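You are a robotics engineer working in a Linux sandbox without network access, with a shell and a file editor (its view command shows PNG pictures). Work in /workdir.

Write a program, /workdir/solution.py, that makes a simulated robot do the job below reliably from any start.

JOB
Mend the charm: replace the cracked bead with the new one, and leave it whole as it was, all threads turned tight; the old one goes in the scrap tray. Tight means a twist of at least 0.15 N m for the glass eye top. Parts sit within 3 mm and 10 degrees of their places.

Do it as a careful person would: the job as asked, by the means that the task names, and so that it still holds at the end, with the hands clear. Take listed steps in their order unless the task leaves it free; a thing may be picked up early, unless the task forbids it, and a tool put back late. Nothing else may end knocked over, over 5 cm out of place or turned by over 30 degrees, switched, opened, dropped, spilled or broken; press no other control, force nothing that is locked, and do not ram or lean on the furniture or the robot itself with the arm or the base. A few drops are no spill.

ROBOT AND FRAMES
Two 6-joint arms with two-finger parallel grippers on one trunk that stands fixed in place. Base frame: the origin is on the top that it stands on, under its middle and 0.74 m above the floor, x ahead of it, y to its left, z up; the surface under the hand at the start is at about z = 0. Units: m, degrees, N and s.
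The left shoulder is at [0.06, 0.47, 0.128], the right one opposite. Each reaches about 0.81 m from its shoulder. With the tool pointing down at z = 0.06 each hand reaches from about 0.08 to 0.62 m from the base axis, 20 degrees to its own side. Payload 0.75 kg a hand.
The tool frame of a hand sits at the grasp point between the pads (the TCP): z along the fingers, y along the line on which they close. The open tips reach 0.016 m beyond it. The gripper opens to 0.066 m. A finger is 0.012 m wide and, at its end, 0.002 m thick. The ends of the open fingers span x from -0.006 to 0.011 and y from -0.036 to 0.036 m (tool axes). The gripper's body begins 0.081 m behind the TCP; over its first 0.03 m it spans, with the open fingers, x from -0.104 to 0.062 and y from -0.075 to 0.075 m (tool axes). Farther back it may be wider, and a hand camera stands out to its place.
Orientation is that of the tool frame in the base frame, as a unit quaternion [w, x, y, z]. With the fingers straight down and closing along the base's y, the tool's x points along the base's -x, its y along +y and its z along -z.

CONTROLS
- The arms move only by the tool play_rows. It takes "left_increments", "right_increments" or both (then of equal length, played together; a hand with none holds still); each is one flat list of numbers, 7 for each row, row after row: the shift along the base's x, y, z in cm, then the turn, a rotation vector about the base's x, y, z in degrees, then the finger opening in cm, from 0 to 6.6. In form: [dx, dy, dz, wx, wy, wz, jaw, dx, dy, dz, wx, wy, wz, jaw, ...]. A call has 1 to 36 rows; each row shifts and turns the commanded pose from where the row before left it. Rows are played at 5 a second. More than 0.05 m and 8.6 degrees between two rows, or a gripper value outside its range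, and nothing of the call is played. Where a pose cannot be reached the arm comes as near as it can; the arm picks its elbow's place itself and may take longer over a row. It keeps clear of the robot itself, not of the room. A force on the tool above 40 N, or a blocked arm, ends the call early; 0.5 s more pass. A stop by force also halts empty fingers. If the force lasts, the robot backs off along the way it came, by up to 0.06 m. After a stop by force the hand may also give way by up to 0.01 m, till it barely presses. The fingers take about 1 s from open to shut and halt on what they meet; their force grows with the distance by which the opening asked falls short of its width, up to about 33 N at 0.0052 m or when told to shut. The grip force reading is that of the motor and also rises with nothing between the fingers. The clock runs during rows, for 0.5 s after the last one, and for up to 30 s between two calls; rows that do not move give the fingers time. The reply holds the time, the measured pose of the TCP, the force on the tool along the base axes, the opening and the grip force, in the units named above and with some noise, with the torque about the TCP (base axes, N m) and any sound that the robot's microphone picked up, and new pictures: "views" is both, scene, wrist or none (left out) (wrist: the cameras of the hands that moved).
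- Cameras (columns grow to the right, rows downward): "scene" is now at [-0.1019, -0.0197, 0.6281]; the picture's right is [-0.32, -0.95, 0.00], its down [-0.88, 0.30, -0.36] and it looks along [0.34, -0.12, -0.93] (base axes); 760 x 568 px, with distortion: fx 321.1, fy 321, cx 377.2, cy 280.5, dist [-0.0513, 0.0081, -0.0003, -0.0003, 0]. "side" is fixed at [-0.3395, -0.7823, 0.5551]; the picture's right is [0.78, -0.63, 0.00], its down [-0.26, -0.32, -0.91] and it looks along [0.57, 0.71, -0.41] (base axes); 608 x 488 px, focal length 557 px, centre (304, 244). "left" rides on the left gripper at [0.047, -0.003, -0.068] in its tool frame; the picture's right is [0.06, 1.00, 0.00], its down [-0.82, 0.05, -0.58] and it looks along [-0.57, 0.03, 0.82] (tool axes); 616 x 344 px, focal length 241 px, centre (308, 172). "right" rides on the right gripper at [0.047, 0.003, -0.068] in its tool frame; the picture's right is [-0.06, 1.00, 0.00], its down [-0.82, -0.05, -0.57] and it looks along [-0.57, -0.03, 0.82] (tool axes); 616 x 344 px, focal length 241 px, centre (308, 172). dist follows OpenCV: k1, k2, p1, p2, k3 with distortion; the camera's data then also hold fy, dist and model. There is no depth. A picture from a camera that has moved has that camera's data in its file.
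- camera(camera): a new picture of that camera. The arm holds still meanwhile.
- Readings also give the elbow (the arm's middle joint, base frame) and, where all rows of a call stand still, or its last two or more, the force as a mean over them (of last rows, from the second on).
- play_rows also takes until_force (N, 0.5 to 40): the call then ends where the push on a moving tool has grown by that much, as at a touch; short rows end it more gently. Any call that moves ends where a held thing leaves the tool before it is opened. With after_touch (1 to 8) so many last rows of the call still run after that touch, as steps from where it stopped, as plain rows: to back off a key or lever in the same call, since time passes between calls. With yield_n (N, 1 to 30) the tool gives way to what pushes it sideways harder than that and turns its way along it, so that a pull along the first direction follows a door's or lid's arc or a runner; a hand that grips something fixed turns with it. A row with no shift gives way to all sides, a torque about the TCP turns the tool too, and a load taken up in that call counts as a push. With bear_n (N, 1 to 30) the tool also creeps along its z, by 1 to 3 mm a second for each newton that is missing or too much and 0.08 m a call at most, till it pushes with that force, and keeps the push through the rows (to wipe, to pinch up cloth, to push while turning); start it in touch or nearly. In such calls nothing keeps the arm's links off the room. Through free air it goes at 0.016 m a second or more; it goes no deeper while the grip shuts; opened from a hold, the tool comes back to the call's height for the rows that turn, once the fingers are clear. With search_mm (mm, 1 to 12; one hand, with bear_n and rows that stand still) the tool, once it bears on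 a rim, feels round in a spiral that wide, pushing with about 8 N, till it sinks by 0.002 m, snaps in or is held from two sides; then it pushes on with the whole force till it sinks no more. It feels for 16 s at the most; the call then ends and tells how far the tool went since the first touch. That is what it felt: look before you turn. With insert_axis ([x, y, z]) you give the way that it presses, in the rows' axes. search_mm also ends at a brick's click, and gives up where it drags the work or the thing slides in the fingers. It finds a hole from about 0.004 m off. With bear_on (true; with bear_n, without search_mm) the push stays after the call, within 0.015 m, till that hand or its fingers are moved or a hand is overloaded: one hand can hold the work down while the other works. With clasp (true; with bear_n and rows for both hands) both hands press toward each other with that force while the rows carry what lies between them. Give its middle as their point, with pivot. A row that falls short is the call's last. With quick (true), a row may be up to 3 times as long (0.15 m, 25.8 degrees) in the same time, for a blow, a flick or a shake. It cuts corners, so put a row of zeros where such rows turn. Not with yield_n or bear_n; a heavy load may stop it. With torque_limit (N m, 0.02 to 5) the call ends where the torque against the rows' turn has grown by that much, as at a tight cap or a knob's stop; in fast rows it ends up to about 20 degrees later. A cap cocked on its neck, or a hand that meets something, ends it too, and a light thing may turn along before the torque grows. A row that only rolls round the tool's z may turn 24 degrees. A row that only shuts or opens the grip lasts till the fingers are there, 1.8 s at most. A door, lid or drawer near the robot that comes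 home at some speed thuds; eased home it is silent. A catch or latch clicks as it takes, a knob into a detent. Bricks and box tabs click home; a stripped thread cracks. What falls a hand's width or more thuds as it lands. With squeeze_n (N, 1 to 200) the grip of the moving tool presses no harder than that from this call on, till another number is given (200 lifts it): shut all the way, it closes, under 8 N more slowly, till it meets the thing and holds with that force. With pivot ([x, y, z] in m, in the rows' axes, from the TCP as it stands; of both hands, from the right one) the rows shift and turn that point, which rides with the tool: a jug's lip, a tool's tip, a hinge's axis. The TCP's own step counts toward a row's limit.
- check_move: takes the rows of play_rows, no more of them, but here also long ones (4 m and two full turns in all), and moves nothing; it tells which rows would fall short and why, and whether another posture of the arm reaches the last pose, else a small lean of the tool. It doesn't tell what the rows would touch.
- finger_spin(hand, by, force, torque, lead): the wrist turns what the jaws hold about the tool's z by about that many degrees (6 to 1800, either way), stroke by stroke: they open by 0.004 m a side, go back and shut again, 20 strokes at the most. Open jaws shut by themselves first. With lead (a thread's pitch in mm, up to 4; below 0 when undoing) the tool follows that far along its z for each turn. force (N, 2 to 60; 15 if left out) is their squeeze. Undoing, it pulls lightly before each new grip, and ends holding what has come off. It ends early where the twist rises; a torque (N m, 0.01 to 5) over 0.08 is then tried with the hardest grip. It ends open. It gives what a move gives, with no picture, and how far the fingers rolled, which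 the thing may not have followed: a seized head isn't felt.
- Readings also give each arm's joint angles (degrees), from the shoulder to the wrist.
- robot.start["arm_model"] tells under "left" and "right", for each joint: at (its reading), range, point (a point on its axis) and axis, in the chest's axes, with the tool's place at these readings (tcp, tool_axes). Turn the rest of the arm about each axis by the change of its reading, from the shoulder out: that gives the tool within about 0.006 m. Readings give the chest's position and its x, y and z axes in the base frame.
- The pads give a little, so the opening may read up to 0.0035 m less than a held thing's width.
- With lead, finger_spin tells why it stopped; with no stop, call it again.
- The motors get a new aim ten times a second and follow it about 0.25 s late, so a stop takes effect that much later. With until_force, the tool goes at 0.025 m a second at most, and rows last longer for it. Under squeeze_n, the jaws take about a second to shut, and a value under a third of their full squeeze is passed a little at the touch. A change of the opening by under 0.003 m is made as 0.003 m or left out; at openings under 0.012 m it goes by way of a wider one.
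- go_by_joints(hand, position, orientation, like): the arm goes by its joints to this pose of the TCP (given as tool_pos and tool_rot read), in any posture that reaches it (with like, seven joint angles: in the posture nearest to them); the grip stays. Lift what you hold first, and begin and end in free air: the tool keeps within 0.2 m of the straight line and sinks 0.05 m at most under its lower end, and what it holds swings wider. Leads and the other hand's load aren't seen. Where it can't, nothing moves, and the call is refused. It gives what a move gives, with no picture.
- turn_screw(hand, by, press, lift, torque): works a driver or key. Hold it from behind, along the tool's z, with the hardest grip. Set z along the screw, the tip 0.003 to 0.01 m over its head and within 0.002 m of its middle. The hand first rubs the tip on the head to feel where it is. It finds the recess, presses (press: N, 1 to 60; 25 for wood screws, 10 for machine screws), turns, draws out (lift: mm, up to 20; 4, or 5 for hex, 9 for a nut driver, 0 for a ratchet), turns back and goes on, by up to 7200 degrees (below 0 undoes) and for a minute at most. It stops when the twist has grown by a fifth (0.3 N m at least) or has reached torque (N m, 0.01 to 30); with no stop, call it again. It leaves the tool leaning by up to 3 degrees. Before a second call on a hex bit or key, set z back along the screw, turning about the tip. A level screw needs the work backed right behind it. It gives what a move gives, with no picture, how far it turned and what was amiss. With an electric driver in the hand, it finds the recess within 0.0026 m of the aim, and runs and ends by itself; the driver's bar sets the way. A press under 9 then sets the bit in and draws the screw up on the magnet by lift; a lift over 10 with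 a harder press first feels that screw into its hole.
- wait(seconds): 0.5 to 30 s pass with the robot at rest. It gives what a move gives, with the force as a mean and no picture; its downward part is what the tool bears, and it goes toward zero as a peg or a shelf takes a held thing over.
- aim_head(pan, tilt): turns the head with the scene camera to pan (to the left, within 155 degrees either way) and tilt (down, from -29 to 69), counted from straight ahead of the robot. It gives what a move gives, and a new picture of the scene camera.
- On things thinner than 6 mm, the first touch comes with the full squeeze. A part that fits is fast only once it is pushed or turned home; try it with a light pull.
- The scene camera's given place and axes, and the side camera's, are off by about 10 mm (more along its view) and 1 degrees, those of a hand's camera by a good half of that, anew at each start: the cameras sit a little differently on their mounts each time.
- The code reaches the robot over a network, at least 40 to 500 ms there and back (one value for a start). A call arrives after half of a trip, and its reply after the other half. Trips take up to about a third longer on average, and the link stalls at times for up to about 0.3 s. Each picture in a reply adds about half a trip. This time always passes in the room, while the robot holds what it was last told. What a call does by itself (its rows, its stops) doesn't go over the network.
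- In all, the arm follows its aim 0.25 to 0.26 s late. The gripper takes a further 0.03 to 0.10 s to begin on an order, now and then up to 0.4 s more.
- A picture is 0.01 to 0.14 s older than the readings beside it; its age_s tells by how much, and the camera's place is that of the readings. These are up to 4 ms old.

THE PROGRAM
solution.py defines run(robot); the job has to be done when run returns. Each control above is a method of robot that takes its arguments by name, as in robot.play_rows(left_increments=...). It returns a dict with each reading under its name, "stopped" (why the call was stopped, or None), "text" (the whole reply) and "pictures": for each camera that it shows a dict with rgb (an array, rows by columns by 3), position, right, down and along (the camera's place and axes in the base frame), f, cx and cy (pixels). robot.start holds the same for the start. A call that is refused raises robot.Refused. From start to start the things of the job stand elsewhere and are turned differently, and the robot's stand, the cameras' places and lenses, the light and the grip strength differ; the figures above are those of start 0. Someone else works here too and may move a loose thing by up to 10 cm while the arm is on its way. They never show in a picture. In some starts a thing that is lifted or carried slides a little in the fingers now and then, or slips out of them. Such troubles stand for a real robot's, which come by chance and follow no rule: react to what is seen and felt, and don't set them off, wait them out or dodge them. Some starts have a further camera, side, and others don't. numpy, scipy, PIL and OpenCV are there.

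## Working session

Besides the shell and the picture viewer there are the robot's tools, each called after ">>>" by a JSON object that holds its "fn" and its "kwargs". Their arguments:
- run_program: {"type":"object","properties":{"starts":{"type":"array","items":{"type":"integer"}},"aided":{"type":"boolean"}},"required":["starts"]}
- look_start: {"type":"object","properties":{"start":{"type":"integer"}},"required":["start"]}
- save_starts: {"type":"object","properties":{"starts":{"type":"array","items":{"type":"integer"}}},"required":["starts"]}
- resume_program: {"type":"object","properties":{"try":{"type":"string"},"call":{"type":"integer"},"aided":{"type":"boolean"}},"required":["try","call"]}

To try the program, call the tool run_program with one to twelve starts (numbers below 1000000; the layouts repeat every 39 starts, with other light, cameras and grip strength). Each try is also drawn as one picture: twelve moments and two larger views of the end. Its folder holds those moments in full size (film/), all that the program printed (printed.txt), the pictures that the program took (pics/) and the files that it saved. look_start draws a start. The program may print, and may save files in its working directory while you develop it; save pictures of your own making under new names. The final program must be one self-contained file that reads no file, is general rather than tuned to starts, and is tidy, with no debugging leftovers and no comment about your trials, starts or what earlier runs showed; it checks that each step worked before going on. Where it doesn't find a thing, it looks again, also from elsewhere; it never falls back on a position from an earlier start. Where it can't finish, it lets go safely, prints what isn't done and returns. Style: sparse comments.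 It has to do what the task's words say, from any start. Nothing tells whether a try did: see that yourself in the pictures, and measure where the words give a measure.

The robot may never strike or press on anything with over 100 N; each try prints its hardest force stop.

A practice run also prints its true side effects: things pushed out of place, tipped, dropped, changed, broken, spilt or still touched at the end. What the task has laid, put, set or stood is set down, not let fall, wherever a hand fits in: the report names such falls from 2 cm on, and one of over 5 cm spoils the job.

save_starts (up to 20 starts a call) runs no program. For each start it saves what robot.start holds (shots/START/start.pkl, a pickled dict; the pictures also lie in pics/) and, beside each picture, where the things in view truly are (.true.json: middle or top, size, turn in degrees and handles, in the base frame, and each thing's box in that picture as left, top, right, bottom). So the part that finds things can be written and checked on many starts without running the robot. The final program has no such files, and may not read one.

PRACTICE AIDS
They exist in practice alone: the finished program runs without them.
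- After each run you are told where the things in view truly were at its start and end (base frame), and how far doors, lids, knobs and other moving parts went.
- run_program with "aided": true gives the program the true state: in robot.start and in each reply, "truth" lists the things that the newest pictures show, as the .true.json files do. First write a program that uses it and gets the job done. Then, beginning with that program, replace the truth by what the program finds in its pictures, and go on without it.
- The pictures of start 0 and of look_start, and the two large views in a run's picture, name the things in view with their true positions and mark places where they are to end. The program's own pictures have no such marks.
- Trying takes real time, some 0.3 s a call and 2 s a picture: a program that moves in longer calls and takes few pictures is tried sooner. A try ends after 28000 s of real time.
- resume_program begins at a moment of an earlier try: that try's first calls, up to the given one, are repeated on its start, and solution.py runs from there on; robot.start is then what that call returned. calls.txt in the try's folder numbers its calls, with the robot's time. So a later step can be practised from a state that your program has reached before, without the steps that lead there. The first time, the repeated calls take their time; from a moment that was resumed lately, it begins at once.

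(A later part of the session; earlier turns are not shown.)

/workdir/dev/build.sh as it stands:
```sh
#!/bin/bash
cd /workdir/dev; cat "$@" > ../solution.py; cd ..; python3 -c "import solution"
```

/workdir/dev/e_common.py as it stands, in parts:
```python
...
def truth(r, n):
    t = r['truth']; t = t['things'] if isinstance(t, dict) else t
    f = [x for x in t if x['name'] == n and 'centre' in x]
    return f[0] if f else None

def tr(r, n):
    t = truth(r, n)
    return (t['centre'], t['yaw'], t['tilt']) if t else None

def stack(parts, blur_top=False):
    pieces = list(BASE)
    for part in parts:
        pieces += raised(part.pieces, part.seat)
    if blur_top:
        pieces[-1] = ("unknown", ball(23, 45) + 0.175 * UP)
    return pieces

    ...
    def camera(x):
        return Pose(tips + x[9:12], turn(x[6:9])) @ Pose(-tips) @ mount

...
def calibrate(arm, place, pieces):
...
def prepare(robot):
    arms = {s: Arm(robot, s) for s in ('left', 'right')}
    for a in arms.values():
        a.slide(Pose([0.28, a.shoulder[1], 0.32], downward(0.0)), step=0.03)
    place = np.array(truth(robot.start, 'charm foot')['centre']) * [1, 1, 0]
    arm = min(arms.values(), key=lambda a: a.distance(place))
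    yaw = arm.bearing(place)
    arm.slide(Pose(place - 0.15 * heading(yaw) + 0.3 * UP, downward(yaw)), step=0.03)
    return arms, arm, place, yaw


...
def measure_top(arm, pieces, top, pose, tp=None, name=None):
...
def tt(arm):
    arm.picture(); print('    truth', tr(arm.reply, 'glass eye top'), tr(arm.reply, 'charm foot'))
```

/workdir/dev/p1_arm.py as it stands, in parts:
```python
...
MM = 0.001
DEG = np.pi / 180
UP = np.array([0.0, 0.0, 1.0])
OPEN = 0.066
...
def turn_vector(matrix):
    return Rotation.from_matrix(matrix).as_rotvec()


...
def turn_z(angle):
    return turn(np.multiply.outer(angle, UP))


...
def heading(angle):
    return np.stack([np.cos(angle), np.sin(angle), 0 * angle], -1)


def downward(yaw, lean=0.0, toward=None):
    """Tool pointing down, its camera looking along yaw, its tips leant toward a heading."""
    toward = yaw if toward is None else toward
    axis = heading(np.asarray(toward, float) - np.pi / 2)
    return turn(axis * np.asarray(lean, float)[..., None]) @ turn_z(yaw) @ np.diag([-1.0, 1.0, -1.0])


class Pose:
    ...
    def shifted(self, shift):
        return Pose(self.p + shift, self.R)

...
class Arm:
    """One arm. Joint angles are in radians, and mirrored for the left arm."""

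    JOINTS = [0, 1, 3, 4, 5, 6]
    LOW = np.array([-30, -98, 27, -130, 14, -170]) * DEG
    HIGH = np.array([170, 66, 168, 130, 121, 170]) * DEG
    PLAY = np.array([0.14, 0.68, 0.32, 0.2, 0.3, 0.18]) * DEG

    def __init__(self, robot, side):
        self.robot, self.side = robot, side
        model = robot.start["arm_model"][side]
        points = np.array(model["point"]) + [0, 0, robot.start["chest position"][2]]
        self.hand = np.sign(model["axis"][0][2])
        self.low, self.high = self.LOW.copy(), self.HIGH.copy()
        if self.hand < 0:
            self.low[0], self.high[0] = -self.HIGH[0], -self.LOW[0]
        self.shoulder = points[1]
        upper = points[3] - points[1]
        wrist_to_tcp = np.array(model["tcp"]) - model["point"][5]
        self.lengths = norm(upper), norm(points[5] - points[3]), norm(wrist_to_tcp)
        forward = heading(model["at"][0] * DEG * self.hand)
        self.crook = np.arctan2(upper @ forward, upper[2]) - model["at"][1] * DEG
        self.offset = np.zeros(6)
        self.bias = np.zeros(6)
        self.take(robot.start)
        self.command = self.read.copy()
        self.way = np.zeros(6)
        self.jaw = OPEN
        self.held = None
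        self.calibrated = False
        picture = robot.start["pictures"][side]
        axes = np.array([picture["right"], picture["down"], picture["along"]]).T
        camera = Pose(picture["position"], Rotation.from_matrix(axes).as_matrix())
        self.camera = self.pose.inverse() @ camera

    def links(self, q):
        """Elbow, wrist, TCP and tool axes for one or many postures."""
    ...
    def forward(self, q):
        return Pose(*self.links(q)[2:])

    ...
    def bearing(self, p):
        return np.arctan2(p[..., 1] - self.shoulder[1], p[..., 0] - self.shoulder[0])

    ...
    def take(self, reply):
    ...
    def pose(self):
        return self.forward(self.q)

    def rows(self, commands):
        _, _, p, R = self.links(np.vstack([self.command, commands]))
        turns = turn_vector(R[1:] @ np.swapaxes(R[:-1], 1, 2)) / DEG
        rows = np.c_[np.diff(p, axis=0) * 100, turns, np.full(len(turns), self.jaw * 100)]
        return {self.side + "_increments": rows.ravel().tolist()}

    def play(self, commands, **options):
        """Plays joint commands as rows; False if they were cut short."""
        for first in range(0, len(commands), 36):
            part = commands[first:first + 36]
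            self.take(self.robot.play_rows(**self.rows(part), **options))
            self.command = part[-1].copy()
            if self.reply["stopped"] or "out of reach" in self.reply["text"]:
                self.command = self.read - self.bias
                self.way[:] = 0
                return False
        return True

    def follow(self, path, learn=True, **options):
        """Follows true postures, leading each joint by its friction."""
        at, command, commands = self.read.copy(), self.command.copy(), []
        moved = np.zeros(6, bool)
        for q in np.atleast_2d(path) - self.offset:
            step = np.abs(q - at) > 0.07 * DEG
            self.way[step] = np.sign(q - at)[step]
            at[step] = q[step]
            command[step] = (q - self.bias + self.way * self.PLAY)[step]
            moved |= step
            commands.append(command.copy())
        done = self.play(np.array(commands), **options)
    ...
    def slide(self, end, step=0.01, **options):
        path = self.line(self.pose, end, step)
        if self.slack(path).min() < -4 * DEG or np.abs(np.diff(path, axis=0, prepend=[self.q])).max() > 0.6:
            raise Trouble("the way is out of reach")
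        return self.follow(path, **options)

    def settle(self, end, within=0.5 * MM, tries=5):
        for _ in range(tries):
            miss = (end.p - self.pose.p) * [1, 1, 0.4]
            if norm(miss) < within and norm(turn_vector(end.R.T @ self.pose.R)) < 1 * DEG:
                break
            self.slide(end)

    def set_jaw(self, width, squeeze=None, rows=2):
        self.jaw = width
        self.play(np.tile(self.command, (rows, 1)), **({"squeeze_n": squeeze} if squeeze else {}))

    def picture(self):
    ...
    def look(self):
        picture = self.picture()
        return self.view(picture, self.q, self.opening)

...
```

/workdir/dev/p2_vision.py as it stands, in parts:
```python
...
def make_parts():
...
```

```bash
cd /workdir; d=$(ls -d runs/* | tail -1); tail -n +14 $d/printed.txt | grep -v '^left_\|^chest\|^head' | cut -c1-170 | head -130
```

```text
charm [155.19 -20.27  -0.13] 0.83 top [155.   -19.46 173.76] 113.0 0.9
charm [153.74 -20.78   1.32] 0.94 top [154.62 -20.35 175.32] 114.5 0.87
at p [157.06 -19.13 183.1 ] roll 55 F [1.4 3.7 1.4] T [ 0.08 -0.07 -0.01] op 66.0 0.0 None 39.9 []
shut p [156.46 -19.92 182.91] roll 55 F [0.8 6.9 1.2] T [-0.11 -0.09  0.  ] op 42.7 29.8 None 41.3 []
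    truth ([0.147, -0.022, 0.167], -65.0, 0) ([0.147, -0.022, 0.074], -65.0, 0)
clock: 44.7
right_tool_pos: [0.1499, -0.025, 0.1835]
right_tool_rot: [-0.005, -0.665, 0.747, 0.018]
right_contact_force: [0.1, -0.1, 14.5]
right_ft_torque: [0.14, 0.49, -0.01]
right_opening: 0.0427
right_finger_force: 29.6
right_joint angles: [77.7, 18.5, 0.0, 73.5, 2.0, 87.3, -5.9]
right_elbow: [0.0919, -0.322, 0.3939]
right joints allow a turn about the tool's z of: [180.0, -160.0]
turn p [154.57 -18.67 182.1 ] roll -5 F [ 0.1 -0.1 14.5] T [ 0.14  0.49 -0.01] op 42.7 29.6 None 44.7 []
    truth ([0.147, -0.022, 0.167], -6.0, 0) ([0.147, -0.022, 0.074], -65.0, 0)
turn p [152.77 -19.29 181.47] roll -64 F [-0.6 -1.2 16. ] T [-0.04  0.14 -0.04] op 42.5 29.3 None 47.6 []
    truth ([0.147, -0.022, 0.168], 54.0, 0) ([0.147, -0.022, 0.074], -65.0, 0)
turn p [152.59 -19.69 181.24] roll -123 F [-1.1 -1.4 18.6] T [ 0.01  0.03 -0.09] op 42.2 28.8 None 50.4 []
    truth ([0.147, -0.021, 0.168], 114.0, 0) ([0.147, -0.021, 0.074], -65.0, 0)
open p [152.7  -20.88 168.52] roll -124 F [0.  0.5 1.3] T [-0.07  0.01  0.  ] op 66.0 0.0 None 52.6 []
charm [154.93 -19.83   1.36] 0.93 top [154.72 -20.21 175.9 ] -66.4 0.9
charm [154.42 -20.69   1.31] 0.93 top [155.   -20.13 175.46] -66.1 0.89
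at p [157.87 -18.95 183.38] roll 54 F [-0.9 -3.7 -1. ] T [ 0.06 -0.05 -0.05] op 66.0 0.1 None 66.7 []
shut p [157.87 -18.95 183.39] roll 54 F [-1.4 -2.6 -0.2] T [-0.01 -0.08  0.02] op 42.7 29.4 None 68.1 []
    truth ([0.147, -0.022, 0.168], 114.0, 0) ([0.147, -0.022, 0.074], -65.0, 0)
turn p [155.34 -16.82 182.91] roll -5 F [-0.4 -5.  16.1] T [ 0.09  0.52 -0.06] op 42.7 29.7 None 71.5 []
    truth ([0.147, -0.022, 0.168], 173.0, 0) ([0.147, -0.022, 0.074], -65.0, 0)
turn p [152.64 -16.83 182.71] roll -65 F [-2.1 -5.7 17.6] T [-0.11  0.16 -0.06] op 42.7 29.3 None 74.3 []
    truth ([0.148, -0.021, 0.168], -126.0, 0) ([0.148, -0.021, 0.074], -64.0, 0)
turn p [153.77 -15.34 183.71] roll -124 F [-1.7 -0.7 16.6] T [ 0.26  0.09 -0.06] op 42.7 30.0 None 77.1 []
    truth ([0.15, -0.016, 0.169], -66.0, 2) ([0.15, -0.019, 0.075], -63.0, 2)
open p [154.28 -15.75 183.71] roll -124 F [-1.5 -2.4 -1.2] T [ 0.05 -0.01  0.02] op 65.5 0.0 None 80.1 []
charm [157.27 -20.1    1.41] 0.92 top [156.94 -20.2  176.2 ] 113.9 0.91
charm [156.25 -20.58   1.48] 0.94 top [157.07 -20.07 175.99] 114.1 0.91
at p [159.79 -18.77 184.29] roll 53 F [0.5 3.1 0.5] T [-0.07 -0.04 -0.04] op 65.5 0.2 None 95.5 []
shut p [159.7  -18.79 184.27] roll 53 F [ 1.   2.3 -0.7] T [-0.06 -0.03  0.  ] op 42.7 30.0 None 97.4 []
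    truth ([0.149, -0.022, 0.168], -66.0, 0) ([0.149, -0.022, 0.074], -62.0, 0)
turn p [157.31 -17.26 183.9 ] roll -6 F [-1.5 -2.1 15. ] T [ 0.06  0.51 -0.06] op 42.7 30.2 None 100.8 []
    truth ([0.149, -0.022, 0.168], -6.0, 0) ([0.149, -0.022, 0.074], -62.0, 0)
turn p [154.5  -18.01 183.4 ] roll -65 F [-2.6 -5.  15.4] T [-0.03  0.15 -0.06] op 42.7 29.6 None 103.6 []
    truth ([0.149, -0.022, 0.168], 54.0, 0) ([0.149, -0.022, 0.074], -62.0, 0)
turn p [154.9  -17.5  184.01] roll -124 F [-1.8 -2.4 14.8] T [ 0.32  0.27 -0.04] op 42.7 30.1 None 106.4 []
    truth ([0.151, -0.018, 0.169], 114.0, 1) ([0.151, -0.02, 0.074], -61.0, 1)
open p [155.3  -17.8  184.11] roll -125 F [-0.5 -1.  -0.4] T [ 0.06 -0.06  0.05] op 65.8 0.0 None 109.5 []
charm [158.36 -20.33   1.25] 0.92 top [158.13 -20.17 176.42] -66.3 0.89
charm [157.49 -20.6    1.35] 0.94 top [158.17 -19.88 176.34] -66.2 0.87
at p [161.4  -18.58 184.3 ] roll 54 F [-1.4 -3.5 -1.4] T [ 0.07 -0.06 -0.04] op 65.8 0.1 None 124.1 []
shut p [161.9  -17.69 184.3 ] roll 54 F [-0.2 -0.7 -0.4] T [0.06 0.01 0.02] op 42.7 30.1 None 126.0 []
    truth ([0.15, -0.021, 0.169], 114.0, 0) ([0.15, -0.021, 0.074], -61.0, 0)
turn p [158.48 -15.57 184.1 ] roll -6 F [-0.7 -1.9 15.2] T [ 0.03  0.55 -0.05] op 42.7 29.7 None 129.4 []
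    truth ([0.15, -0.022, 0.169], 174.0, 0) ([0.15, -0.022, 0.074], -61.0, 0)
turn p [154.67 -16.19 183.55] roll -65 F [-2.3 -5.9 18.1] T [ 0.    0.05 -0.05] op 42.7 29.6 None 132.2 []
    truth ([0.151, -0.021, 0.169], -126.0, 0) ([0.151, -0.021, 0.074], -61.0, 0)
turn p [155.72 -15.41 184.63] roll -124 F [-1.7 -3.1 16.8] T [ 0.29  0.2  -0.03] op 42.7 29.9 None 135.0 []
    truth ([0.153, -0.015, 0.17], -66.0, 2) ([0.152, -0.019, 0.075], -59.0, 2)
open p [155.91 -15.7  184.65] roll -125 F [-1.  -1.5 -0.7] T [ 0.07 -0.07  0.01] op 65.5 0.1 None 137.8 []
charm [159.48 -20.22   1.25] 0.93 top [159.12 -20.02 176.85] 114.0 0.91
charm [158.6  -20.57   1.63] 0.95 top [159.56 -19.99 177.03] 114.1 0.86
at p [162.42 -19.59 185.01] roll 53 F [-0.6 -3.2 -0.4] T [-0.12  0.09 -0.03] op 65.5 0.1 None 153.0 []
shut p [162.41 -19.39 185.11] roll 54 F [-1.1 -4.7  0.2] T [-0.25 -0.09 -0.01] op 42.7 30.2 None 154.8 []
    truth ([0.152, -0.022, 0.169], -66.0, 0) ([0.152, -0.022, 0.074], -59.0, 0)
turn p [160.4  -15.77 184.35] roll -6 F [-1.4 -5.  15.7] T [ 0.08  0.49 -0.05] op 42.7 30.1 None 158.2 []
    truth ([0.152, -0.02, 0.169], -6.0, 0) ([0.153, -0.02, 0.074], -61.0, 0)
turn p [157.81 -16.11 183.97] roll -65 F [-3.2 -5.  17.4] T [-0.16  0.17 -0.06] op 42.7 29.6 None 161.0 []
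    truth ([0.153, -0.02, 0.169], 54.0, 0) ([0.153, -0.02, 0.074], -61.0, 0)
turn p [158.65 -14.75 184.92] roll -125 F [-1.7 -2.4 18. ] T [ 0.08  0.13 -0.08] op 42.7 29.1 None 163.8 []
    truth ([0.155, -0.015, 0.17], 114.0, 2) ([0.154, -0.018, 0.075], -59.0, 2)
open p [158.76 -15.55 184.7 ] roll -125 F [-0.1 -2.9 -0.3] T [ 0.06 -0.05  0.  ] op 65.8 0.0 None 166.7 []
charm [161.46 -18.64   1.17] 0.91 top [161.24 -18.77 177.07] -65.9 0.92
charm [160.53 -19.33   1.34] 0.92 top [161.17 -18.56 177.37] -66.1 0.91
at p [163.03 -17.43 187.08] roll 53 F [-1.  -4.4 -1.4] T [-0.01 -0.05  0.  ] op 65.8 0.0 None 182.2 []
shut p [163.13 -17.15 187.15] roll 53 F [-1.6 -3.1  0.9] T [ 0.14 -0.04  0.05] op 42.7 30.1 None 184.1 []
    truth ([0.154, -0.02, 0.17], 114.0, 0) ([0.154, -0.02, 0.074], -59.0, 0)
turn p [161.83 -16.24 186.45] roll -7 F [-1.8 -6.6 16. ] T [ 0.11  0.5  -0.06] op 42.7 30.0 None 187.5 []
    truth ([0.154, -0.02, 0.17], 174.0, 0) ([0.154, -0.02, 0.074], -59.0, 0)
turn p [160.02 -16.67 186.11] roll -66 F [-2.9 -7.  17. ] T [-0.09  0.23 -0.07] op 42.7 29.9 None 190.3 []
    truth ([0.154, -0.02, 0.17], -126.0, 0) ([0.154, -0.02, 0.074], -58.0, 0)
turn p [160.34 -14.66 187.14] roll -125 F [-1.4 -3.1 16.4] T [ 0.26  0.15 -0.06] op 42.7 30.7 None 193.1 []
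    truth ([0.155, -0.016, 0.171], -66.0, 1) ([0.155, -0.018, 0.074], -57.0, 1)
open p [160.45 -15.58 186.91] roll -125 F [-0.9 -3.9 -0.4] T [ 0.1  -0.07 -0.01] op 65.8 0.0 None 196.2 []
charm [163.17 -17.99   1.16] 0.94 top [162.84 -18.1  177.32] 114.2 0.88
charm [161.99 -18.56   1.5 ] 0.94 top [162.91 -17.79 177.81] 114.1 0.91
at p [166.87 -19.15 184.6 ] roll 53 F [-0.9 -1.3  0.3] T [-0.09  0.01  0.07] op 65.8 0.0 None 211.8 []
shut p [165.96 -18.65 184.69] roll 53 F [-2.  -3.3 -0.3] T [-0.01 -0.09 -0.02] op 42.7 30.4 None 213.7 []
    truth ([0.155, -0.021, 0.17], -65.0, 1) ([0.155, -0.02, 0.074], -57.0, 1)
turn p [163.22 -15.   183.22] roll -7 F [-0.6 -1.6 16.3] T [ 0.08  0.09 -0.05] op 42.5 28.7 None 217.1 []
    truth ([0.155, -0.02, 0.17], -6.0, 0) ([0.155, -0.02, 0.074], -57.0, 0)
turn p [160.12 -16.02 182.88] roll -66 F [-3.5 -4.7 15.5] T [ 0.13  0.03 -0.06] op 42.2 28.3 None 219.9 []
    truth ([0.155, -0.02, 0.17], 54.0, 0) ([0.155, -0.02, 0.074], -57.0, 0)
turn p [161.67 -15.55 182.95] roll -125 F [-1.1 -2.  16.5] T [-0.06  0.   -0.07] op 42.0 28.5 None 222.7 []
    truth ([0.157, -0.016, 0.171], 114.0, 1) ([0.156, -0.018, 0.074], -57.0, 1)
open p [161.18 -16.64 183.05] roll -126 F [-0.5 -1.6 -1.2] T [ 0.03 -0.03 -0.05] op 66.0 0.0 None 225.8 []
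charm [163.59 -17.89   1.32] 0.91 top [163.3  -18.12 178.13] -65.9 0.9
charm [162.78 -18.55   1.3 ] 0.92 top [163.38 -17.74 178.21] -66.3 0.91
at p [162.35 -31.74 179.37] roll 53 F [-0.3  3.  -0.3] T [-0.02 -0.06  0.04] op 66.0 0.1 None 242.6 []
shut p [162.45 -31.84 179.37] roll 53 F [-0.1  2.7  2.4] T [-0.1  -0.13 -0.03] op 40.1 29.8 None 244.5 []
    truth ([0.161, -0.03, 0.173], 115.0, 4) ([0.158, -0.024, 0.076], -57.0, 4)
turn p [163.13 -29.41 177.34] roll -7 F [-0.2  2.1 14.8] T [ 0.14 -0.35 -0.04] op 39.6 28.7 None 247.8 []
    truth ([0.156, -0.025, 0.171], 174.0, 2) ([0.155, -0.022, 0.075], -55.0, 1)
turn p [165.72 -28.79 177.4 ] roll -66 F [ 0.2  4.5 17.2] T [ 0.33 -0.01 -0.08] op 39.6 29.1 None 250.6 []
    truth ([0.153, -0.026, 0.171], -127.0, 2) ([0.153, -0.023, 0.075], -52.0, 2)
turn p [164.42 -27.51 177.61] roll -125 F [ 0.9  7.2 17. ] T [ 0.1   0.12 -0.04] op 39.6 27.9 None 253.4 []
    truth ([0.151, -0.031, 0.173], -67.0, 3) ([0.151, -0.026, 0.076], -51.0, 3)
open p [163.04 -31.88 164.46] roll -126 F [ 0.6 -0.4  0. ] T [ 0.08  0.03 -0.07] op 66.0 0.0 None 255.7 []
charm [159.73 -19.23   1.4 ] 0.94 top [164.66 -17.38 178.57] 114.2 0.38
```

```bash
cd /workdir; cat > dev/e3.py <<'E'

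def jac(a, q):
    P = a.forward(q); J = np.zeros((6, 6))
    for j in range(6):
        d = q.copy(); d[j] += 1e-5; Q = a.forward(d); J[:3, j] = (Q.p - P.p) / 1e-5; J[3:, j] = turn_vector(Q.R @ P.R.T) / 1e-5
    return J

def extra(r):
    return [l for l in r['text'].split('\n') if not l.startswith(('left_', 'right_', 'chest', 'head', 'clock', 'right joints', 'left joints'))]

def run(robot):
    a = Arm(robot, 'right')
    a.slide(Pose([0.28, a.shoulder[1], 0.32], downward(0.0)), step=0.03)
    r = robot.check_move(right_increments=[0, 0, 0, 0, 0, 0, 6.6]); print('check', r['text'], {k: v for k, v in r.items() if k not in ('text', 'pictures', 'truth')})
    r = robot.check_move(right_increments=[90, 0, 0, 0, 0, 0, 6.6]); print('check', r['text'])
    c = a.forward(a.command); print('cmd', c.p / MM)
    yaw = 50 * DEG
    spot = a.shoulder * [1, 1, 0] + 0.42 * heading(20 * DEG) * [1, 1, 0]
    spot = np.array([0.27, -0.12, 0]); yaw = a.bearing(spot)
    a.slide(Pose(spot + 0.32 * UP, downward(yaw)), step=0.03)
    a.set_jaw(0.0)
    a.slide(Pose(spot + 0.04 * UP, downward(yaw)), step=0.02)
    def rep(tag):
        F = np.r_[a.reply.get('right_mean force', a.force), a.torque]
        print(tag, 'z %.1f' % (a.pose.p[2] / MM), 'e', (a.command - a.read) / DEG, 'tau', -jac(a, a.read).T @ F, 'F', F[:3] @ turn_z(yaw), a.reply['stopped'], extra(a.reply))
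    for z in (30, 24, 20, 16, 12, 8, 4, 0):
        a.slide(Pose(spot + z * MM * UP, downward(yaw)), learn=False); rep('down%d' % z)
    q0 = a.command.copy()
    for j, ds in ((1, (0.5, 1, 0.5, 0, -0.5, -1, 0)), (2, (0.4, 0.8, 0.4, 0, -0.4, -0.8, -1.2, 0)), (0, (1, 2, 0, -1, -2, 0)), (4, (1, 2, 0, -1, -2, 0))):
        for d in ds:
            q = q0.copy(); q[j] += d * DEG; a.play(np.array([q, q, q])); rep('j%d %.1f' % (j, d))
    a.slide(Pose(spot + 0.05 * UP, downward(yaw))); rep('up')
    a.settle(Pose(spot + 0.05 * UP, downward(yaw))); rep('up')
    print('bias', a.bias / DEG)
    a.slide(Pose(spot - 0.005 * UP, downward(yaw)), step=0.003, until_force=8); rep('touch')
    a.play(np.array([a.command] * 3)); rep('still')
    for k in range(2):
        a.slide(Pose(spot + 0.05 * UP, downward(yaw)), learn=False); rep('up')
        a.slide(Pose(spot + 0.07 * UP, downward(yaw)), learn=False); rep('up')
    P = a.forward(a.command); x, y, z, w = Rotation.from_matrix(P.R).as_quat()
    r = robot.go_by_joints(hand='right', position=P.p.tolist(), orientation=[w, x, y, z]); a.take(r); rep('joints'); print(r['clock'])
    for k in range(2):
        a.slide(Pose(spot + 0.05 * UP, downward(yaw)), learn=False); rep('up')
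        a.slide(Pose(spot + 0.07 * UP, downward(yaw)), learn=False); rep('up')
    q = a.command.copy()
    for d in (170, 174, 178, 182):
        r = robot.check_move(**a.rows(np.array([q + np.array([0, 0, 0, 0, 0, t]) for t in np.linspace(0, d * DEG - q[5], 9)[1:]]))); print(d, r['text'][:200])
E
dev/build.sh p1_arm.py p2_vision.py e_common.py e3.py
```

```text
(no output)
```

>>> {"fn": "run_program", "kwargs": {"starts": [13], "aided": true}}

```text
start 13: the program ran to its end; ended at 71 s after 62 calls; force stops 1, the hardest at 48 N; side effects: none; picture: runs/009_start13/film.png
truly, at the start (base frame, m): charm foot middle [0.147, -0.022, 0.074], turned -65.0 degrees; amethyst bead middle [0.147, -0.022, 0.044], turned -65.0 degrees; brass spacer middle [0.147, -0.022, 0.065], turned -65.0 degrees; new bead middle [0.145, -0.184, 0.027], turned -151.0 degrees; white spacer middle [0.147, -0.022, 0.106], turned -65.0 degrees; carnelian bead middle [0.147, -0.022, 0.125], turned -65.0 degrees; glass eye top middle [0.147, -0.022, 0.167], turned -65.0 degrees; cracked bead middle [0.147, -0.022, 0.085], turned -65.0 degrees; scrap tray top [0.155, 0.198, 0.004], turned -74.0 degrees; leaflet middle [0.384, 0.015, 0.133], turned -85.0 degrees; scrap tray middle [0.155, 0.198, 0.013], turned -74.0 degrees; bead peg board middle [0.145, -0.21, 0.011], turned -83.0 degrees
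truly, at the end (base frame, m): charm foot middle [0.147, -0.022, 0.074], turned -65.0 degrees; amethyst bead middle [0.147, -0.022, 0.044], turned -65.0 degrees; brass spacer middle [0.147, -0.022, 0.065], turned -65.0 degrees; new bead middle [0.145, -0.184, 0.027], turned -151.0 degrees; white spacer middle [0.147, -0.022, 0.106], turned -65.0 degrees; carnelian bead middle [0.147, -0.022, 0.125], turned -65.0 degrees; glass eye top middle [0.147, -0.022, 0.167], turned -65.0 degrees; cracked bead middle [0.147, -0.022, 0.085], turned -65.0 degrees; scrap tray top [0.155, 0.198, 0.004], turned -74.0 degrees; bead peg board middle [0.145, -0.21, 0.011], turned -83.0 degrees; leaflet middle [0.384, 0.015, 0.133], turned -85.0 degrees; scrap tray middle [0.155, 0.198, 0.013], turned -74.0 degrees; sealed bead pot middle [0.52, -0.45, 0.039], turned -90.0 degrees
 0.13  0.01] F [ 0.19  0.46 -1.5 ] None ['stops so far: 1, the hardest at 48 N']
bias [-0.46 -0.06  0.49  1.05  0.34 -0.56]
touch z 17.7 e [ 0.46  0.06 -0.49 -1.05 -0.34  0.56] tau [-0.47  1.59  1.27 -0.23  0.28  0.02] F [0.86 1.1  3.4 ] stopped in row 14 (right hand): the force on the tool changed by as much as was asked; the commanded pose now lies on the row's line, as far along as the tool got ['stops so far: 1, the hardest at 48 N', "stopped in row 14 (right hand): the force on the tool changed by as much as was asked; the commanded pose now lies on the row's line, as far along as the tool got"]
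still z 17.7 e [ 0.47  0.03 -0.45 -0.99 -1.43  0.53] tau [ 0.    0.39  0.29  0.   -0.04  0.01] F [ 0.33 -0.03  1.11] None ['stops so far: 1, the hardest at 48 N']
up z 47.2 e [ 0.47 -1.03 -0.8  -0.9  -0.99  0.47] tau [ 0.2  -0.51 -0.41  0.07  0.01 -0.01] F [-0.41 -0.48 -1.4 ] None ['stops so far: 1, the hardest at 48 N']
up z 68.6 e [ 0.51 -0.99 -0.57 -0.59 -1.36  0.21] tau [-0.36 -0.52 -0.33 -0.13  0.09 -0.  ] F [-0.07  0.89 -1.5 ] None ['stops so far: 1, the hardest at 48 N']
up z 49.4 e [ 0.38  0.22  0.5  -0.58 -1.98  0.  ] tau [-0.31  0.3   0.35 -0.15  0.05 -0.04] F [0.65 0.86 0.8 ] None ['stops so far: 1, the hardest at 48 N']
up z 67.2 e [ 0.42 -1.18 -0.58 -0.66 -1.26  0.29] tau [ 0.09 -0.34 -0.11  0.1   0.12  0.06] F [ 0.34 -0.38 -1.  ] None ['stops so far: 1, the hardest at 48 N']
joints z 67.3 e [ 0.23 -1.11 -0.66 -0.26 -0.4   0.29] tau [ 0.58 -0.14 -0.51  0.27 -0.33 -0.01] F [-1.37 -1.41  0.  ] None ['stops so far: 1, the hardest at 48 N']
66.5
up z 44.3 e [ 0.03 -0.15 -0.03  0.07 -0.34 -0.07] tau [ 0.22  0.26  0.26  0.09 -0.01  0.  ] F [ 0.45 -0.55  0.8 ] None ['stops so far: 1, the hardest at 48 N']
up z 62.4 e [ 0.02 -1.79 -0.66  0.18  0.05 -0.18] tau [-0.04 -0.46  0.04  0.03  0.3   0.02] F [ 1.03  0.03 -1.5 ] None ['stops so far: 1, the hardest at 48 N']
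up z 43.0 e [-0.04 -0.31 -0.07  0.2   0.05 -0.21] tau [ 0.39  0.69  0.47  0.21 -0.06  0.02] F [ 0.26 -1.01  1.9 ] None ['stops so far: 1, the hardest at 48 N']
up z 62.0 e [ 0.02 -1.67 -0.93  0.31  0.4  -0.4 ] tau [ 0.07 -0.59 -0.26  0.07  0.15 -0.01] F [ 0.33 -0.15 -1.7 ] None ['stops so far: 1, the hardest at 48 N']
170 every row is in reach
174 every row is in reach
178 every row is in reach
182 right hand would fall short: row 8 (row 8: joint 6 at its end (1 is at the shoulder); short by 0.002 m and 6.0 degrees; no clear posture reaches the last pose from here; it does with the tool turned b
```

```bash
cd /workdir; d=$(ls -d runs/* | tail -1); head -50 $d/printed.txt | cut -c1-330
```

```text
check every row is in reach {'stopped': None, 'every row is in reach': ''}
check right hand would fall short: row 1 (row 1: joint 5 at its end (1 is at the shoulder); short by 0.659 m and 0.0 degrees; no clear posture reaches the last pose from here)
cmd [ 275.98 -470.06  320.71]
down30 z 28.5 e [ 0.64  1.2  -1.52 -1.26 -0.44  1.38] tau [-0.29 -0.15 -0.92 -0.08 -0.61  0.03] F [-2.61  0.65  0.5 ] None []
down24 z 23.8 e [ 0.67  1.13 -1.12 -1.31 -0.62  1.45] tau [-0.07  0.   -0.48 -0.01 -0.38  0.01] F [-1.49  0.15  0.6 ] None []
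down20 z 21.4 e [ 0.59  1.19 -0.86 -1.23 -0.59  1.32] tau [ 0.06  0.69  0.04  0.07 -0.31  0.03] F [-1.15 -0.22  2.2 ] None []
down16 z 17.4 e [ 0.6   1.25 -0.31 -1.24 -0.81  1.34] tau [-0.36  2.45  1.7  -0.14  0.05  0.  ] F [0.87 0.87 6.1 ] None []
down12 z 17.3 e [ 0.55  1.64 -0.27 -1.12 -1.51  1.22] tau [-0.31  6.14  1.25 -0.19 -1.91 -0.02] F [-7.6   0.81 18.1 ] None []
down8 z 17.4 e [ 0.57  2.33 -0.24 -0.76 -1.6   1.25] tau [ 0.34  8.89  2.29  0.19 -2.35  0.02] F [-9.62 -0.87 25.6 ] None []
down4 z 17.4 e [ 0.57  2.78 -0.24 -0.76 -2.25  1.25] tau [ 0.65  9.06  0.49  0.33 -3.69  0.01] F [-15.71  -1.61  28.  ] None []
down0 z 17.5 e [ 0.46  0.24 -0.41 -1.04 -0.4   0.71] tau [ 0.28 -0.01 -0.06  0.14 -0.03  0.  ] F [-0.17 -0.69  0.  ] stopped in row 2 (right hand): the force on the tool passed its limit at 48 N (the readings are from after the stop); the commanded pose is now the measured one ['stops so far: 1, the hardest at 48 N', 'stopped in
j1 0.5 z 17.5 e [ 0.5   0.72 -0.37 -1.04 -0.41  0.74] tau [ 0.09  0.26 -0.02  0.07 -0.1   0.02] F [-0.6  -0.28  0.74] None ['stops so far: 1, the hardest at 48 N']
j1 1.0 z 17.4 e [ 0.49  1.21 -0.39 -1.04 -0.39  0.73] tau [-0.07  2.71  1.78 -0.02 -0.01  0.02] F [0.61 0.12 6.83] None ['stops so far: 1, the hardest at 48 N']
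j1 0.5 z 17.4 e [ 0.5   0.7  -0.38 -1.04 -0.4   0.74] tau [ 0.09  2.22  0.9   0.03 -0.32 -0.01] F [-1.43 -0.2   5.96] None ['stops so far: 1, the hardest at 48 N']
j1 0.0 z 17.4 e [ 0.5   0.2  -0.38 -1.04 -0.4   0.74] tau [ 0.09  2.07  1.24  0.01 -0.03  0.01] F [-0.02 -0.26  5.17] None ['stops so far: 1, the hardest at 48 N']
j1 -0.5 z 17.4 e [ 0.55 -0.27 -0.43 -1.17 -0.32  0.86] tau [ 0.09  0.85  1.12  0.05  0.34 -0.02] F [ 2.09 -0.17  1.73] None ['stops so far: 1, the hardest at 48 N']
j1 -1.0 z 19.4 e [ 0.51 -0.48 -0.43 -1.15 -0.34  0.81] tau [ 0.06 -0.15  0.86  0.04  0.55 -0.01] F [ 3.25 -0.11 -1.01] None ['stops so far: 1, the hardest at 48 N']
j1 0.0 z 19.5 e [ 0.46  0.55 -0.46 -0.96 -0.31  0.6 ] tau [ 0.05  0.03 -0.06 -0.05  0.03 -0.03] F [-0.41 -0.05 -0.1 ] None ['stops so far: 1, the hardest at 48 N']
j2 0.4 z 19.4 e [ 0.54  0.52 -0.03 -1.15 -0.35  0.85] tau [0.03 0.26 0.21 0.06 0.01 0.03] F [ 0.2  -0.15  0.66] None ['stops so far: 1, the hardest at 48 N']
j2 0.8 z 17.6 e [ 0.52  0.59 -0.17 -1.04 -0.2   0.76] tau [-0.09  0.8   0.97 -0.1   0.31 -0.02] F [1.58 0.26 1.57] None ['stops so far: 1, the hardest at 48 N']
j2 0.4 z 17.6 e [ 0.52  0.51 -0.43 -1.06 -0.5   0.78] tau [-0.11  0.37 -0.28 -0.09 -0.47 -0.03] F [-1.41  0.34  1.75] None ['stops so far: 1, the hardest at 48 N']
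j2 0.0 z 17.6 e [ 0.52  0.51 -0.83 -1.06 -0.5   0.78] tau [ 0.01  0.66 -0.02 -0.01 -0.3  -0.01] F [-1.35  0.    2.08] None ['stops so far: 1, the hardest at 48 N']
j2 -0.4 z 17.8 e [ 0.54  0.51 -1.18 -1.18 -0.5   0.87] tau [-0.2  -0.25 -0.99 -0.01 -0.58  0.03] F [-2.65  0.42  0.23] None ['stops so far: 1, the hardest at 48 N']
j2 -0.8 z 18.9 e [ 0.5   0.4  -1.15 -1.15 -0.31  0.81] tau [ 0.02 -0.16 -0.72 -0.05 -0.49 -0.01] F [-1.89 -0.04  0.39] None ['stops so far: 1, the hardest at 48 N']
j2 -1.2 z 22.4 e [ 0.55  0.47 -0.87 -1.18 -0.39  0.87] tau [ 0.18 -0.21 -0.94  0.01 -0.46 -0.03] F [-2.81 -0.37 -0.04] None ['stops so far: 1, the hardest at 48 N']
j2 0.0 z 21.6 e [ 0.56  0.49  0.11 -1.12 -0.35  0.7 ] tau [0.13 0.31 0.45 0.07 0.23 0.  ] F [ 0.75 -0.31  0.37] None ['stops so far: 1, the hardest at 48 N']
j0 1.0 z 21.0 e [ 0.83  0.52 -0.06 -1.25 -0.4   0.96] tau [0.01 0.49 0.58 0.07 0.15 0.  ] F [ 0.97 -0.01  1.05] None ['stops so far: 1, the hardest at 48 N']
j0 2.0 z 21.1 e [ 0.84  0.56 -0.12 -1.36 -0.34  0.96] tau [0.07 0.26 0.27 0.08 0.12 0.03] F [ 0.28 -0.23  0.41] None ['stops so far: 1, the hardest at 48 N']
j0 0.0 z 20.6 e [ 0.42  0.49 -0.12 -1.07 -0.28  0.78] tau [ 0.09  0.35  0.57 -0.02  0.15 -0.02] F [ 1.33 -0.16  0.79] None ['stops so far: 1, the hardest at 48 N']
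j0 -1.0 z 20.5 e [ 0.61  0.45 -0.07 -1.27 -0.33  1.06] tau [ 0.06  0.24  0.29  0.02  0.15 -0.01] F [ 0.4  -0.12  0.32] None ['stops so far: 1, the hardest at 48 N']
j0 -2.0 z 20.1 e [ 0.46  0.48 -0.22 -1.09 -0.17  0.89] tau [ 0.06  0.44  0.66  0.02  0.21 -0.01] F [ 1.37 -0.17  0.88] None ['stops so far: 1, the hardest at 48 N']
j0 0.0 z 20.3 e [ 0.78  0.48 -0.17 -1.26 -0.26  0.9 ] tau [-0.1   0.2   0.14 -0.03  0.05  0.  ] F [-0.02  0.25  0.36] None ['stops so far: 1, the hardest at 48 N']
j4 1.0 z 20.1 e [ 0.62  0.51 -0.25 -1.08 -0.34  0.89] tau [-0.01  0.19  0.15 -0.01  0.07 -0.02] F [0.02 0.08 0.29] None ['stops so far: 1, the hardest at 48 N']
j4 2.0 z 20.0 e [ 0.6   0.51 -0.29 -1.   -0.13  0.82] tau [0.01 0.32 0.15 0.04 0.04 0.03] F [-0.27 -0.11  0.64] None ['stops so far: 1, the hardest at 48 N']
j4 0.0 z 20.0 e [ 0.59  0.48 -0.24 -1.1  -0.66  0.87] tau [ 0.1   0.22 -0.01  0.02 -0.19 -0.02] F [-0.33 -0.19  0.94] None ['stops so far: 1, the hardest at 48 N']
j4 -1.0 z 19.8 e [ 0.59  0.44 -0.23 -1.16 -0.55  0.9 ] tau [ 0.04  0.26  0.13  0.07 -0.07  0.02] F [-0.01 -0.14  0.82] None ['stops so far: 1, the hardest at 48 N']
j4 -2.0 z 20.2 e [ 0.58  0.51 -0.26 -1.19 -0.91  0.91] tau [ 0.02  0.18 -0.01 -0.02 -0.12 -0.  ] F [-0.29 -0.06  0.67] None ['stops so far: 1, the hardest at 48 N']
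j4 0.0 z 19.7 e [ 0.6   0.46 -0.26 -1.08 -0.35  0.71] tau [ 0.01  0.17  0.23 -0.04  0.16 -0.02] F [0.3  0.03 0.08] None ['stops so far: 1, the hardest at 48 N']
up z 48.0 e [ 0.61 -0.61 -0.9  -1.13 -0.15  0.94] tau [ 0.24 -0.82 -0.49  0.17  0.05  0.03] F [ 0.05 -0.67 -2.1 ] None ['stops so far: 1, the hardest at 48 N']
up z 50.3 e [ 0.58 -0.54 -0.82 -0.89 -0.3   0.37] tau [-0.2  -0.5  -0.23 -0.07  0.13  0.01] F [ 0.19  0.46 -1.5 ] None ['stops so far: 1, the hardest at 48 N']
bias [-0.46 -0.06  0.49  1.05  0.34 -0.56]
touch z 17.7 e [ 0.46  0.06 -0.49 -1.05 -0.34  0.56] tau [-0.47  1.59  1.27 -0.23  0.28  0.02] F [0.86 1.1  3.4 ] stopped in row 14 (right hand): the force on the tool changed by as much as was asked; the commanded pose now lies on the row's line, as far along as the tool got ['stops so far: 1, the hardest at 48 N', "stopped in 
still z 17.7 e [ 0.47  0.03 -0.45 -0.99 -1.43  0.53] tau [ 0.    0.39  0.29  0.   -0.04  0.01] F [ 0.33 -0.03  1.11] None ['stops so far: 1, the hardest at 48 N']
up z 47.2 e [ 0.47 -1.03 -0.8  -0.9  -0.99  0.47] tau [ 0.2  -0.51 -0.41  0.07  0.01 -0.01] F [-0.41 -0.48 -1.4 ] None ['stops so far: 1, the hardest at 48 N']
up z 68.6 e [ 0.51 -0.99 -0.57 -0.59 -1.36  0.21] tau [-0.36 -0.52 -0.33 -0.13  0.09 -0.  ] F [-0.07  0.89 -1.5 ] None ['stops so far: 1, the hardest at 48 N']
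up z 49.4 e [ 0.38  0.22  0.5  -0.58 -1.98  0.  ] tau [-0.31  0.3   0.35 -0.15  0.05 -0.04] F [0.65 0.86 0.8 ] None ['stops so far: 1, the hardest at 48 N']
up z 67.2 e [ 0.42 -1.18 -0.58 -0.66 -1.26  0.29] tau [ 0.09 -0.34 -0.11  0.1   0.12  0.06] F [ 0.34 -0.38 -1.  ] None ['stops so far: 1, the hardest at 48 N']
joints z 67.3 e [ 0.23 -1.11 -0.66 -0.26 -0.4   0.29] tau [ 0.58 -0.14 -0.51  0.27 -0.33 -0.01] F [-1.37 -1.41  0.  ] None ['stops so far: 1, the hardest at 48 N']
66.5
up z 44.3 e [ 0.03 -0.15 -0.03  0.07 -0.34 -0.07] tau [ 0.22  0.26  0.26  0.09 -0.01  0.  ] F [ 0.45 -0.55  0.8 ] None ['stops so far: 1, the hardest at 48 N']
```

```bash
cd /workdir; python3 - <<'E'
s=open('dev/p1_arm.py').read()
s=s.replace('''    PLAY = np.array([0.14, 0.68, 0.32, 0.2, 0.3, 0.18]) * DEG
''','''    PLAY = np.array([0.14, 0.68, 0.32, 0.2, 0.3, 0.18]) * DEG
    STIFFNESS = np.array([265, 227])
''')
s=s.replace('''    JOINTS = [0, 1, 3, 4, 5, 6]
''','')
s=s.replace('''        self.way = np.zeros(6)
        self.jaw = OPEN
''','''        self.in_step = False
        self.way = np.zeros(6)
        self.jaw = OPEN
''')
s=s.replace('''            self.command = part[-1].copy()
            if self.reply["stopped"] or "out of reach" in self.reply["text"]:
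                self.command = self.read - self.bias
                self.way[:] = 0
                return False
        return True
''','''            self.command = part[-1].copy()
            if "torque_limit" in options and "row's line" in self.reply["text"]:
                self.command[5] = self.read[5]
                return False
            if self.reply["stopped"] or "out of reach" in self.reply["text"]:
                self.command, self.in_step = self.read - self.bias, False
                self.way[:] = 0
                return False
        return True

    def get_in_step(self):
        """Rows are relative, so in free air the commanded pose is set to a known one."""
        if not self.in_step:
            pose = self.forward(self.command)
            x, y, z, w = Rotation.from_matrix(pose.R).as_quat()
            self.take(self.robot.go_by_joints(hand=self.side, position=pose.p.tolist(), orientation=[w, x, y, z]))
            self.in_step = True
''')
s=s.replace('''    def set_jaw(self, width, squeeze=None, rows=2):
        self.jaw = width
        self.play(np.tile(self.command, (rows, 1)), **({"squeeze_n": squeeze} if squeeze else {}))
''','''    def bear(self, force):
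        """Presses straight down from where the hand stands; 0 takes the load off."""
        elbow, _, tcp, _ = self.links(self.read)
        levers = (tcp - [self.shoulder, elbow]) @ heading(self.read[0])
        command = self.command.copy()
        command[1:3] = (self.read - self.bias + self.PLAY * np.sign(force))[1:3] + force * levers / self.STIFFNESS
        self.play(np.linspace(self.command, command, 3)[1:])

    def roll_to(self, angle, step=23 * DEG, **options):
        count = int(abs(angle - self.q[5]) / step) + 1
        path = np.tile(self.command, (count, 1))
        path[:, 5] = np.linspace(self.command[5], angle - self.offset[5], count + 1)[1:]
        return self.play(path, **options)

    def set_jaw(self, width, **options):
        self.jaw = width
        self.play(self.command[None], **options)
''')
open('dev/p1_arm.py','w').write(s)
s=open('dev/e_common.py').read()
s=s.replace('''    for a in arms.values():
        a.slide''','''    for a in arms.values():
        a.get_in_step()
        a.slide''')
open('dev/e_common.py','w').write(s)
E
cat > dev/e4.py <<'E'

import time
def run(robot):
    t0 = time.time()
    arms, arm, place, yaw = prepare(robot)
    cracked, new, spacer, carn, top = make_parts()
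    pieces = stack([cracked, spacer, carn, top], True)
    place = calibrate(arm, place, pieces)
    pose, tp = measure_top(arm, pieces, top, Pose(place))
    grip = np.array([0.0, 0, 0.008])
    def goal_for(tp):
        dyaw = np.arctan2(tp.R[1, 0], tp.R[0, 0])
        roll = (yaw - dyaw - np.pi / 2 + 8 * DEG) % np.pi - 8 * DEG
        R = downward(yaw - roll)
        return Pose(tp.p - R @ grip, R)
    goal = goal_for(tp)
    arm.slide(goal.shifted(0.04 * UP)); arm.slide(goal)
    for stroke in range(26):
        pose, tp = measure_top(arm, pieces, top, pose, tp, 'd%d.png' % stroke if stroke % 5 == 0 else None)
        print(stroke, 'rise %.1f' % ((tp.p - pose.p)[2] / MM - 175), 'truth', tr(arm.reply, 'glass eye top'), tr(arm.reply, 'charm foot'), 'real %.0f' % (time.time() - t0), arm.reply['clock'])
        goal = goal_for(tp)
        print('   miss', (goal.p - arm.pose.p) / MM, turn_vector(goal.R @ arm.pose.R.T) / DEG)
        arm.settle(goal, 0.6 * MM)
        before = arm.pose
        arm.set_jaw(0.0)
        arm.bear(15 if stroke == 0 else 10); f0 = arm.force
        arm.roll_to(-90 * DEG)
        print('   F', f0, arm.force, 'T', arm.torque, 'moved', (arm.pose.p - before.p) / MM, 'op', arm.opening, arm.reply['stopped'], [l for l in arm.reply['text'].split('\n') if not l.startswith(('left', 'right', 'chest', 'head', 'clock'))])
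        arm.bear(0)
        tp = Pose(tp.p, turn_z(turn_vector(arm.pose.R @ before.R.T)[2]) @ tp.R)
        if stroke >= 9 and stroke % 2:
            at = arm.pose
            arm.slide(at.shifted(0.005 * UP), step=0.002); view = arm.look(); t = truth(arm.reply, 'charm foot')
            print('   lift', t['centre'], tr(arm.reply, 'glass eye top'), arm.force)
            if t['centre'][2] < 0.0755: break
            arm.slide(at, step=0.002)
        arm.set_jaw(0.056)
        arm.roll_to(90 * DEG)
    at = arm.pose
    arm.slide(at.shifted(0.02 * UP), step=0.003); tt(arm)
    arm.slide(Pose(at.p + 0.02 * UP, downward(yaw))); tt(arm)
    arm.slide(Pose(at.p + 0.02 * UP - 0.03 * heading(yaw), downward(yaw))); tt(arm)
    arm.slide(Pose(at.p - 0.07 * heading(yaw), downward(yaw))); tt(arm)
    pickle.dump({k: v for k, v in arm.__dict__.items() if k != 'robot' and not isinstance(v, Pose)} | dict(cam=(arm.camera.p, arm.camera.R), place=pose.p), open('arm.pkl', 'wb'))
E
dev/build.sh p1_arm.py p2_vision.py e_common.py e4.py
```

```text
(no output)
```

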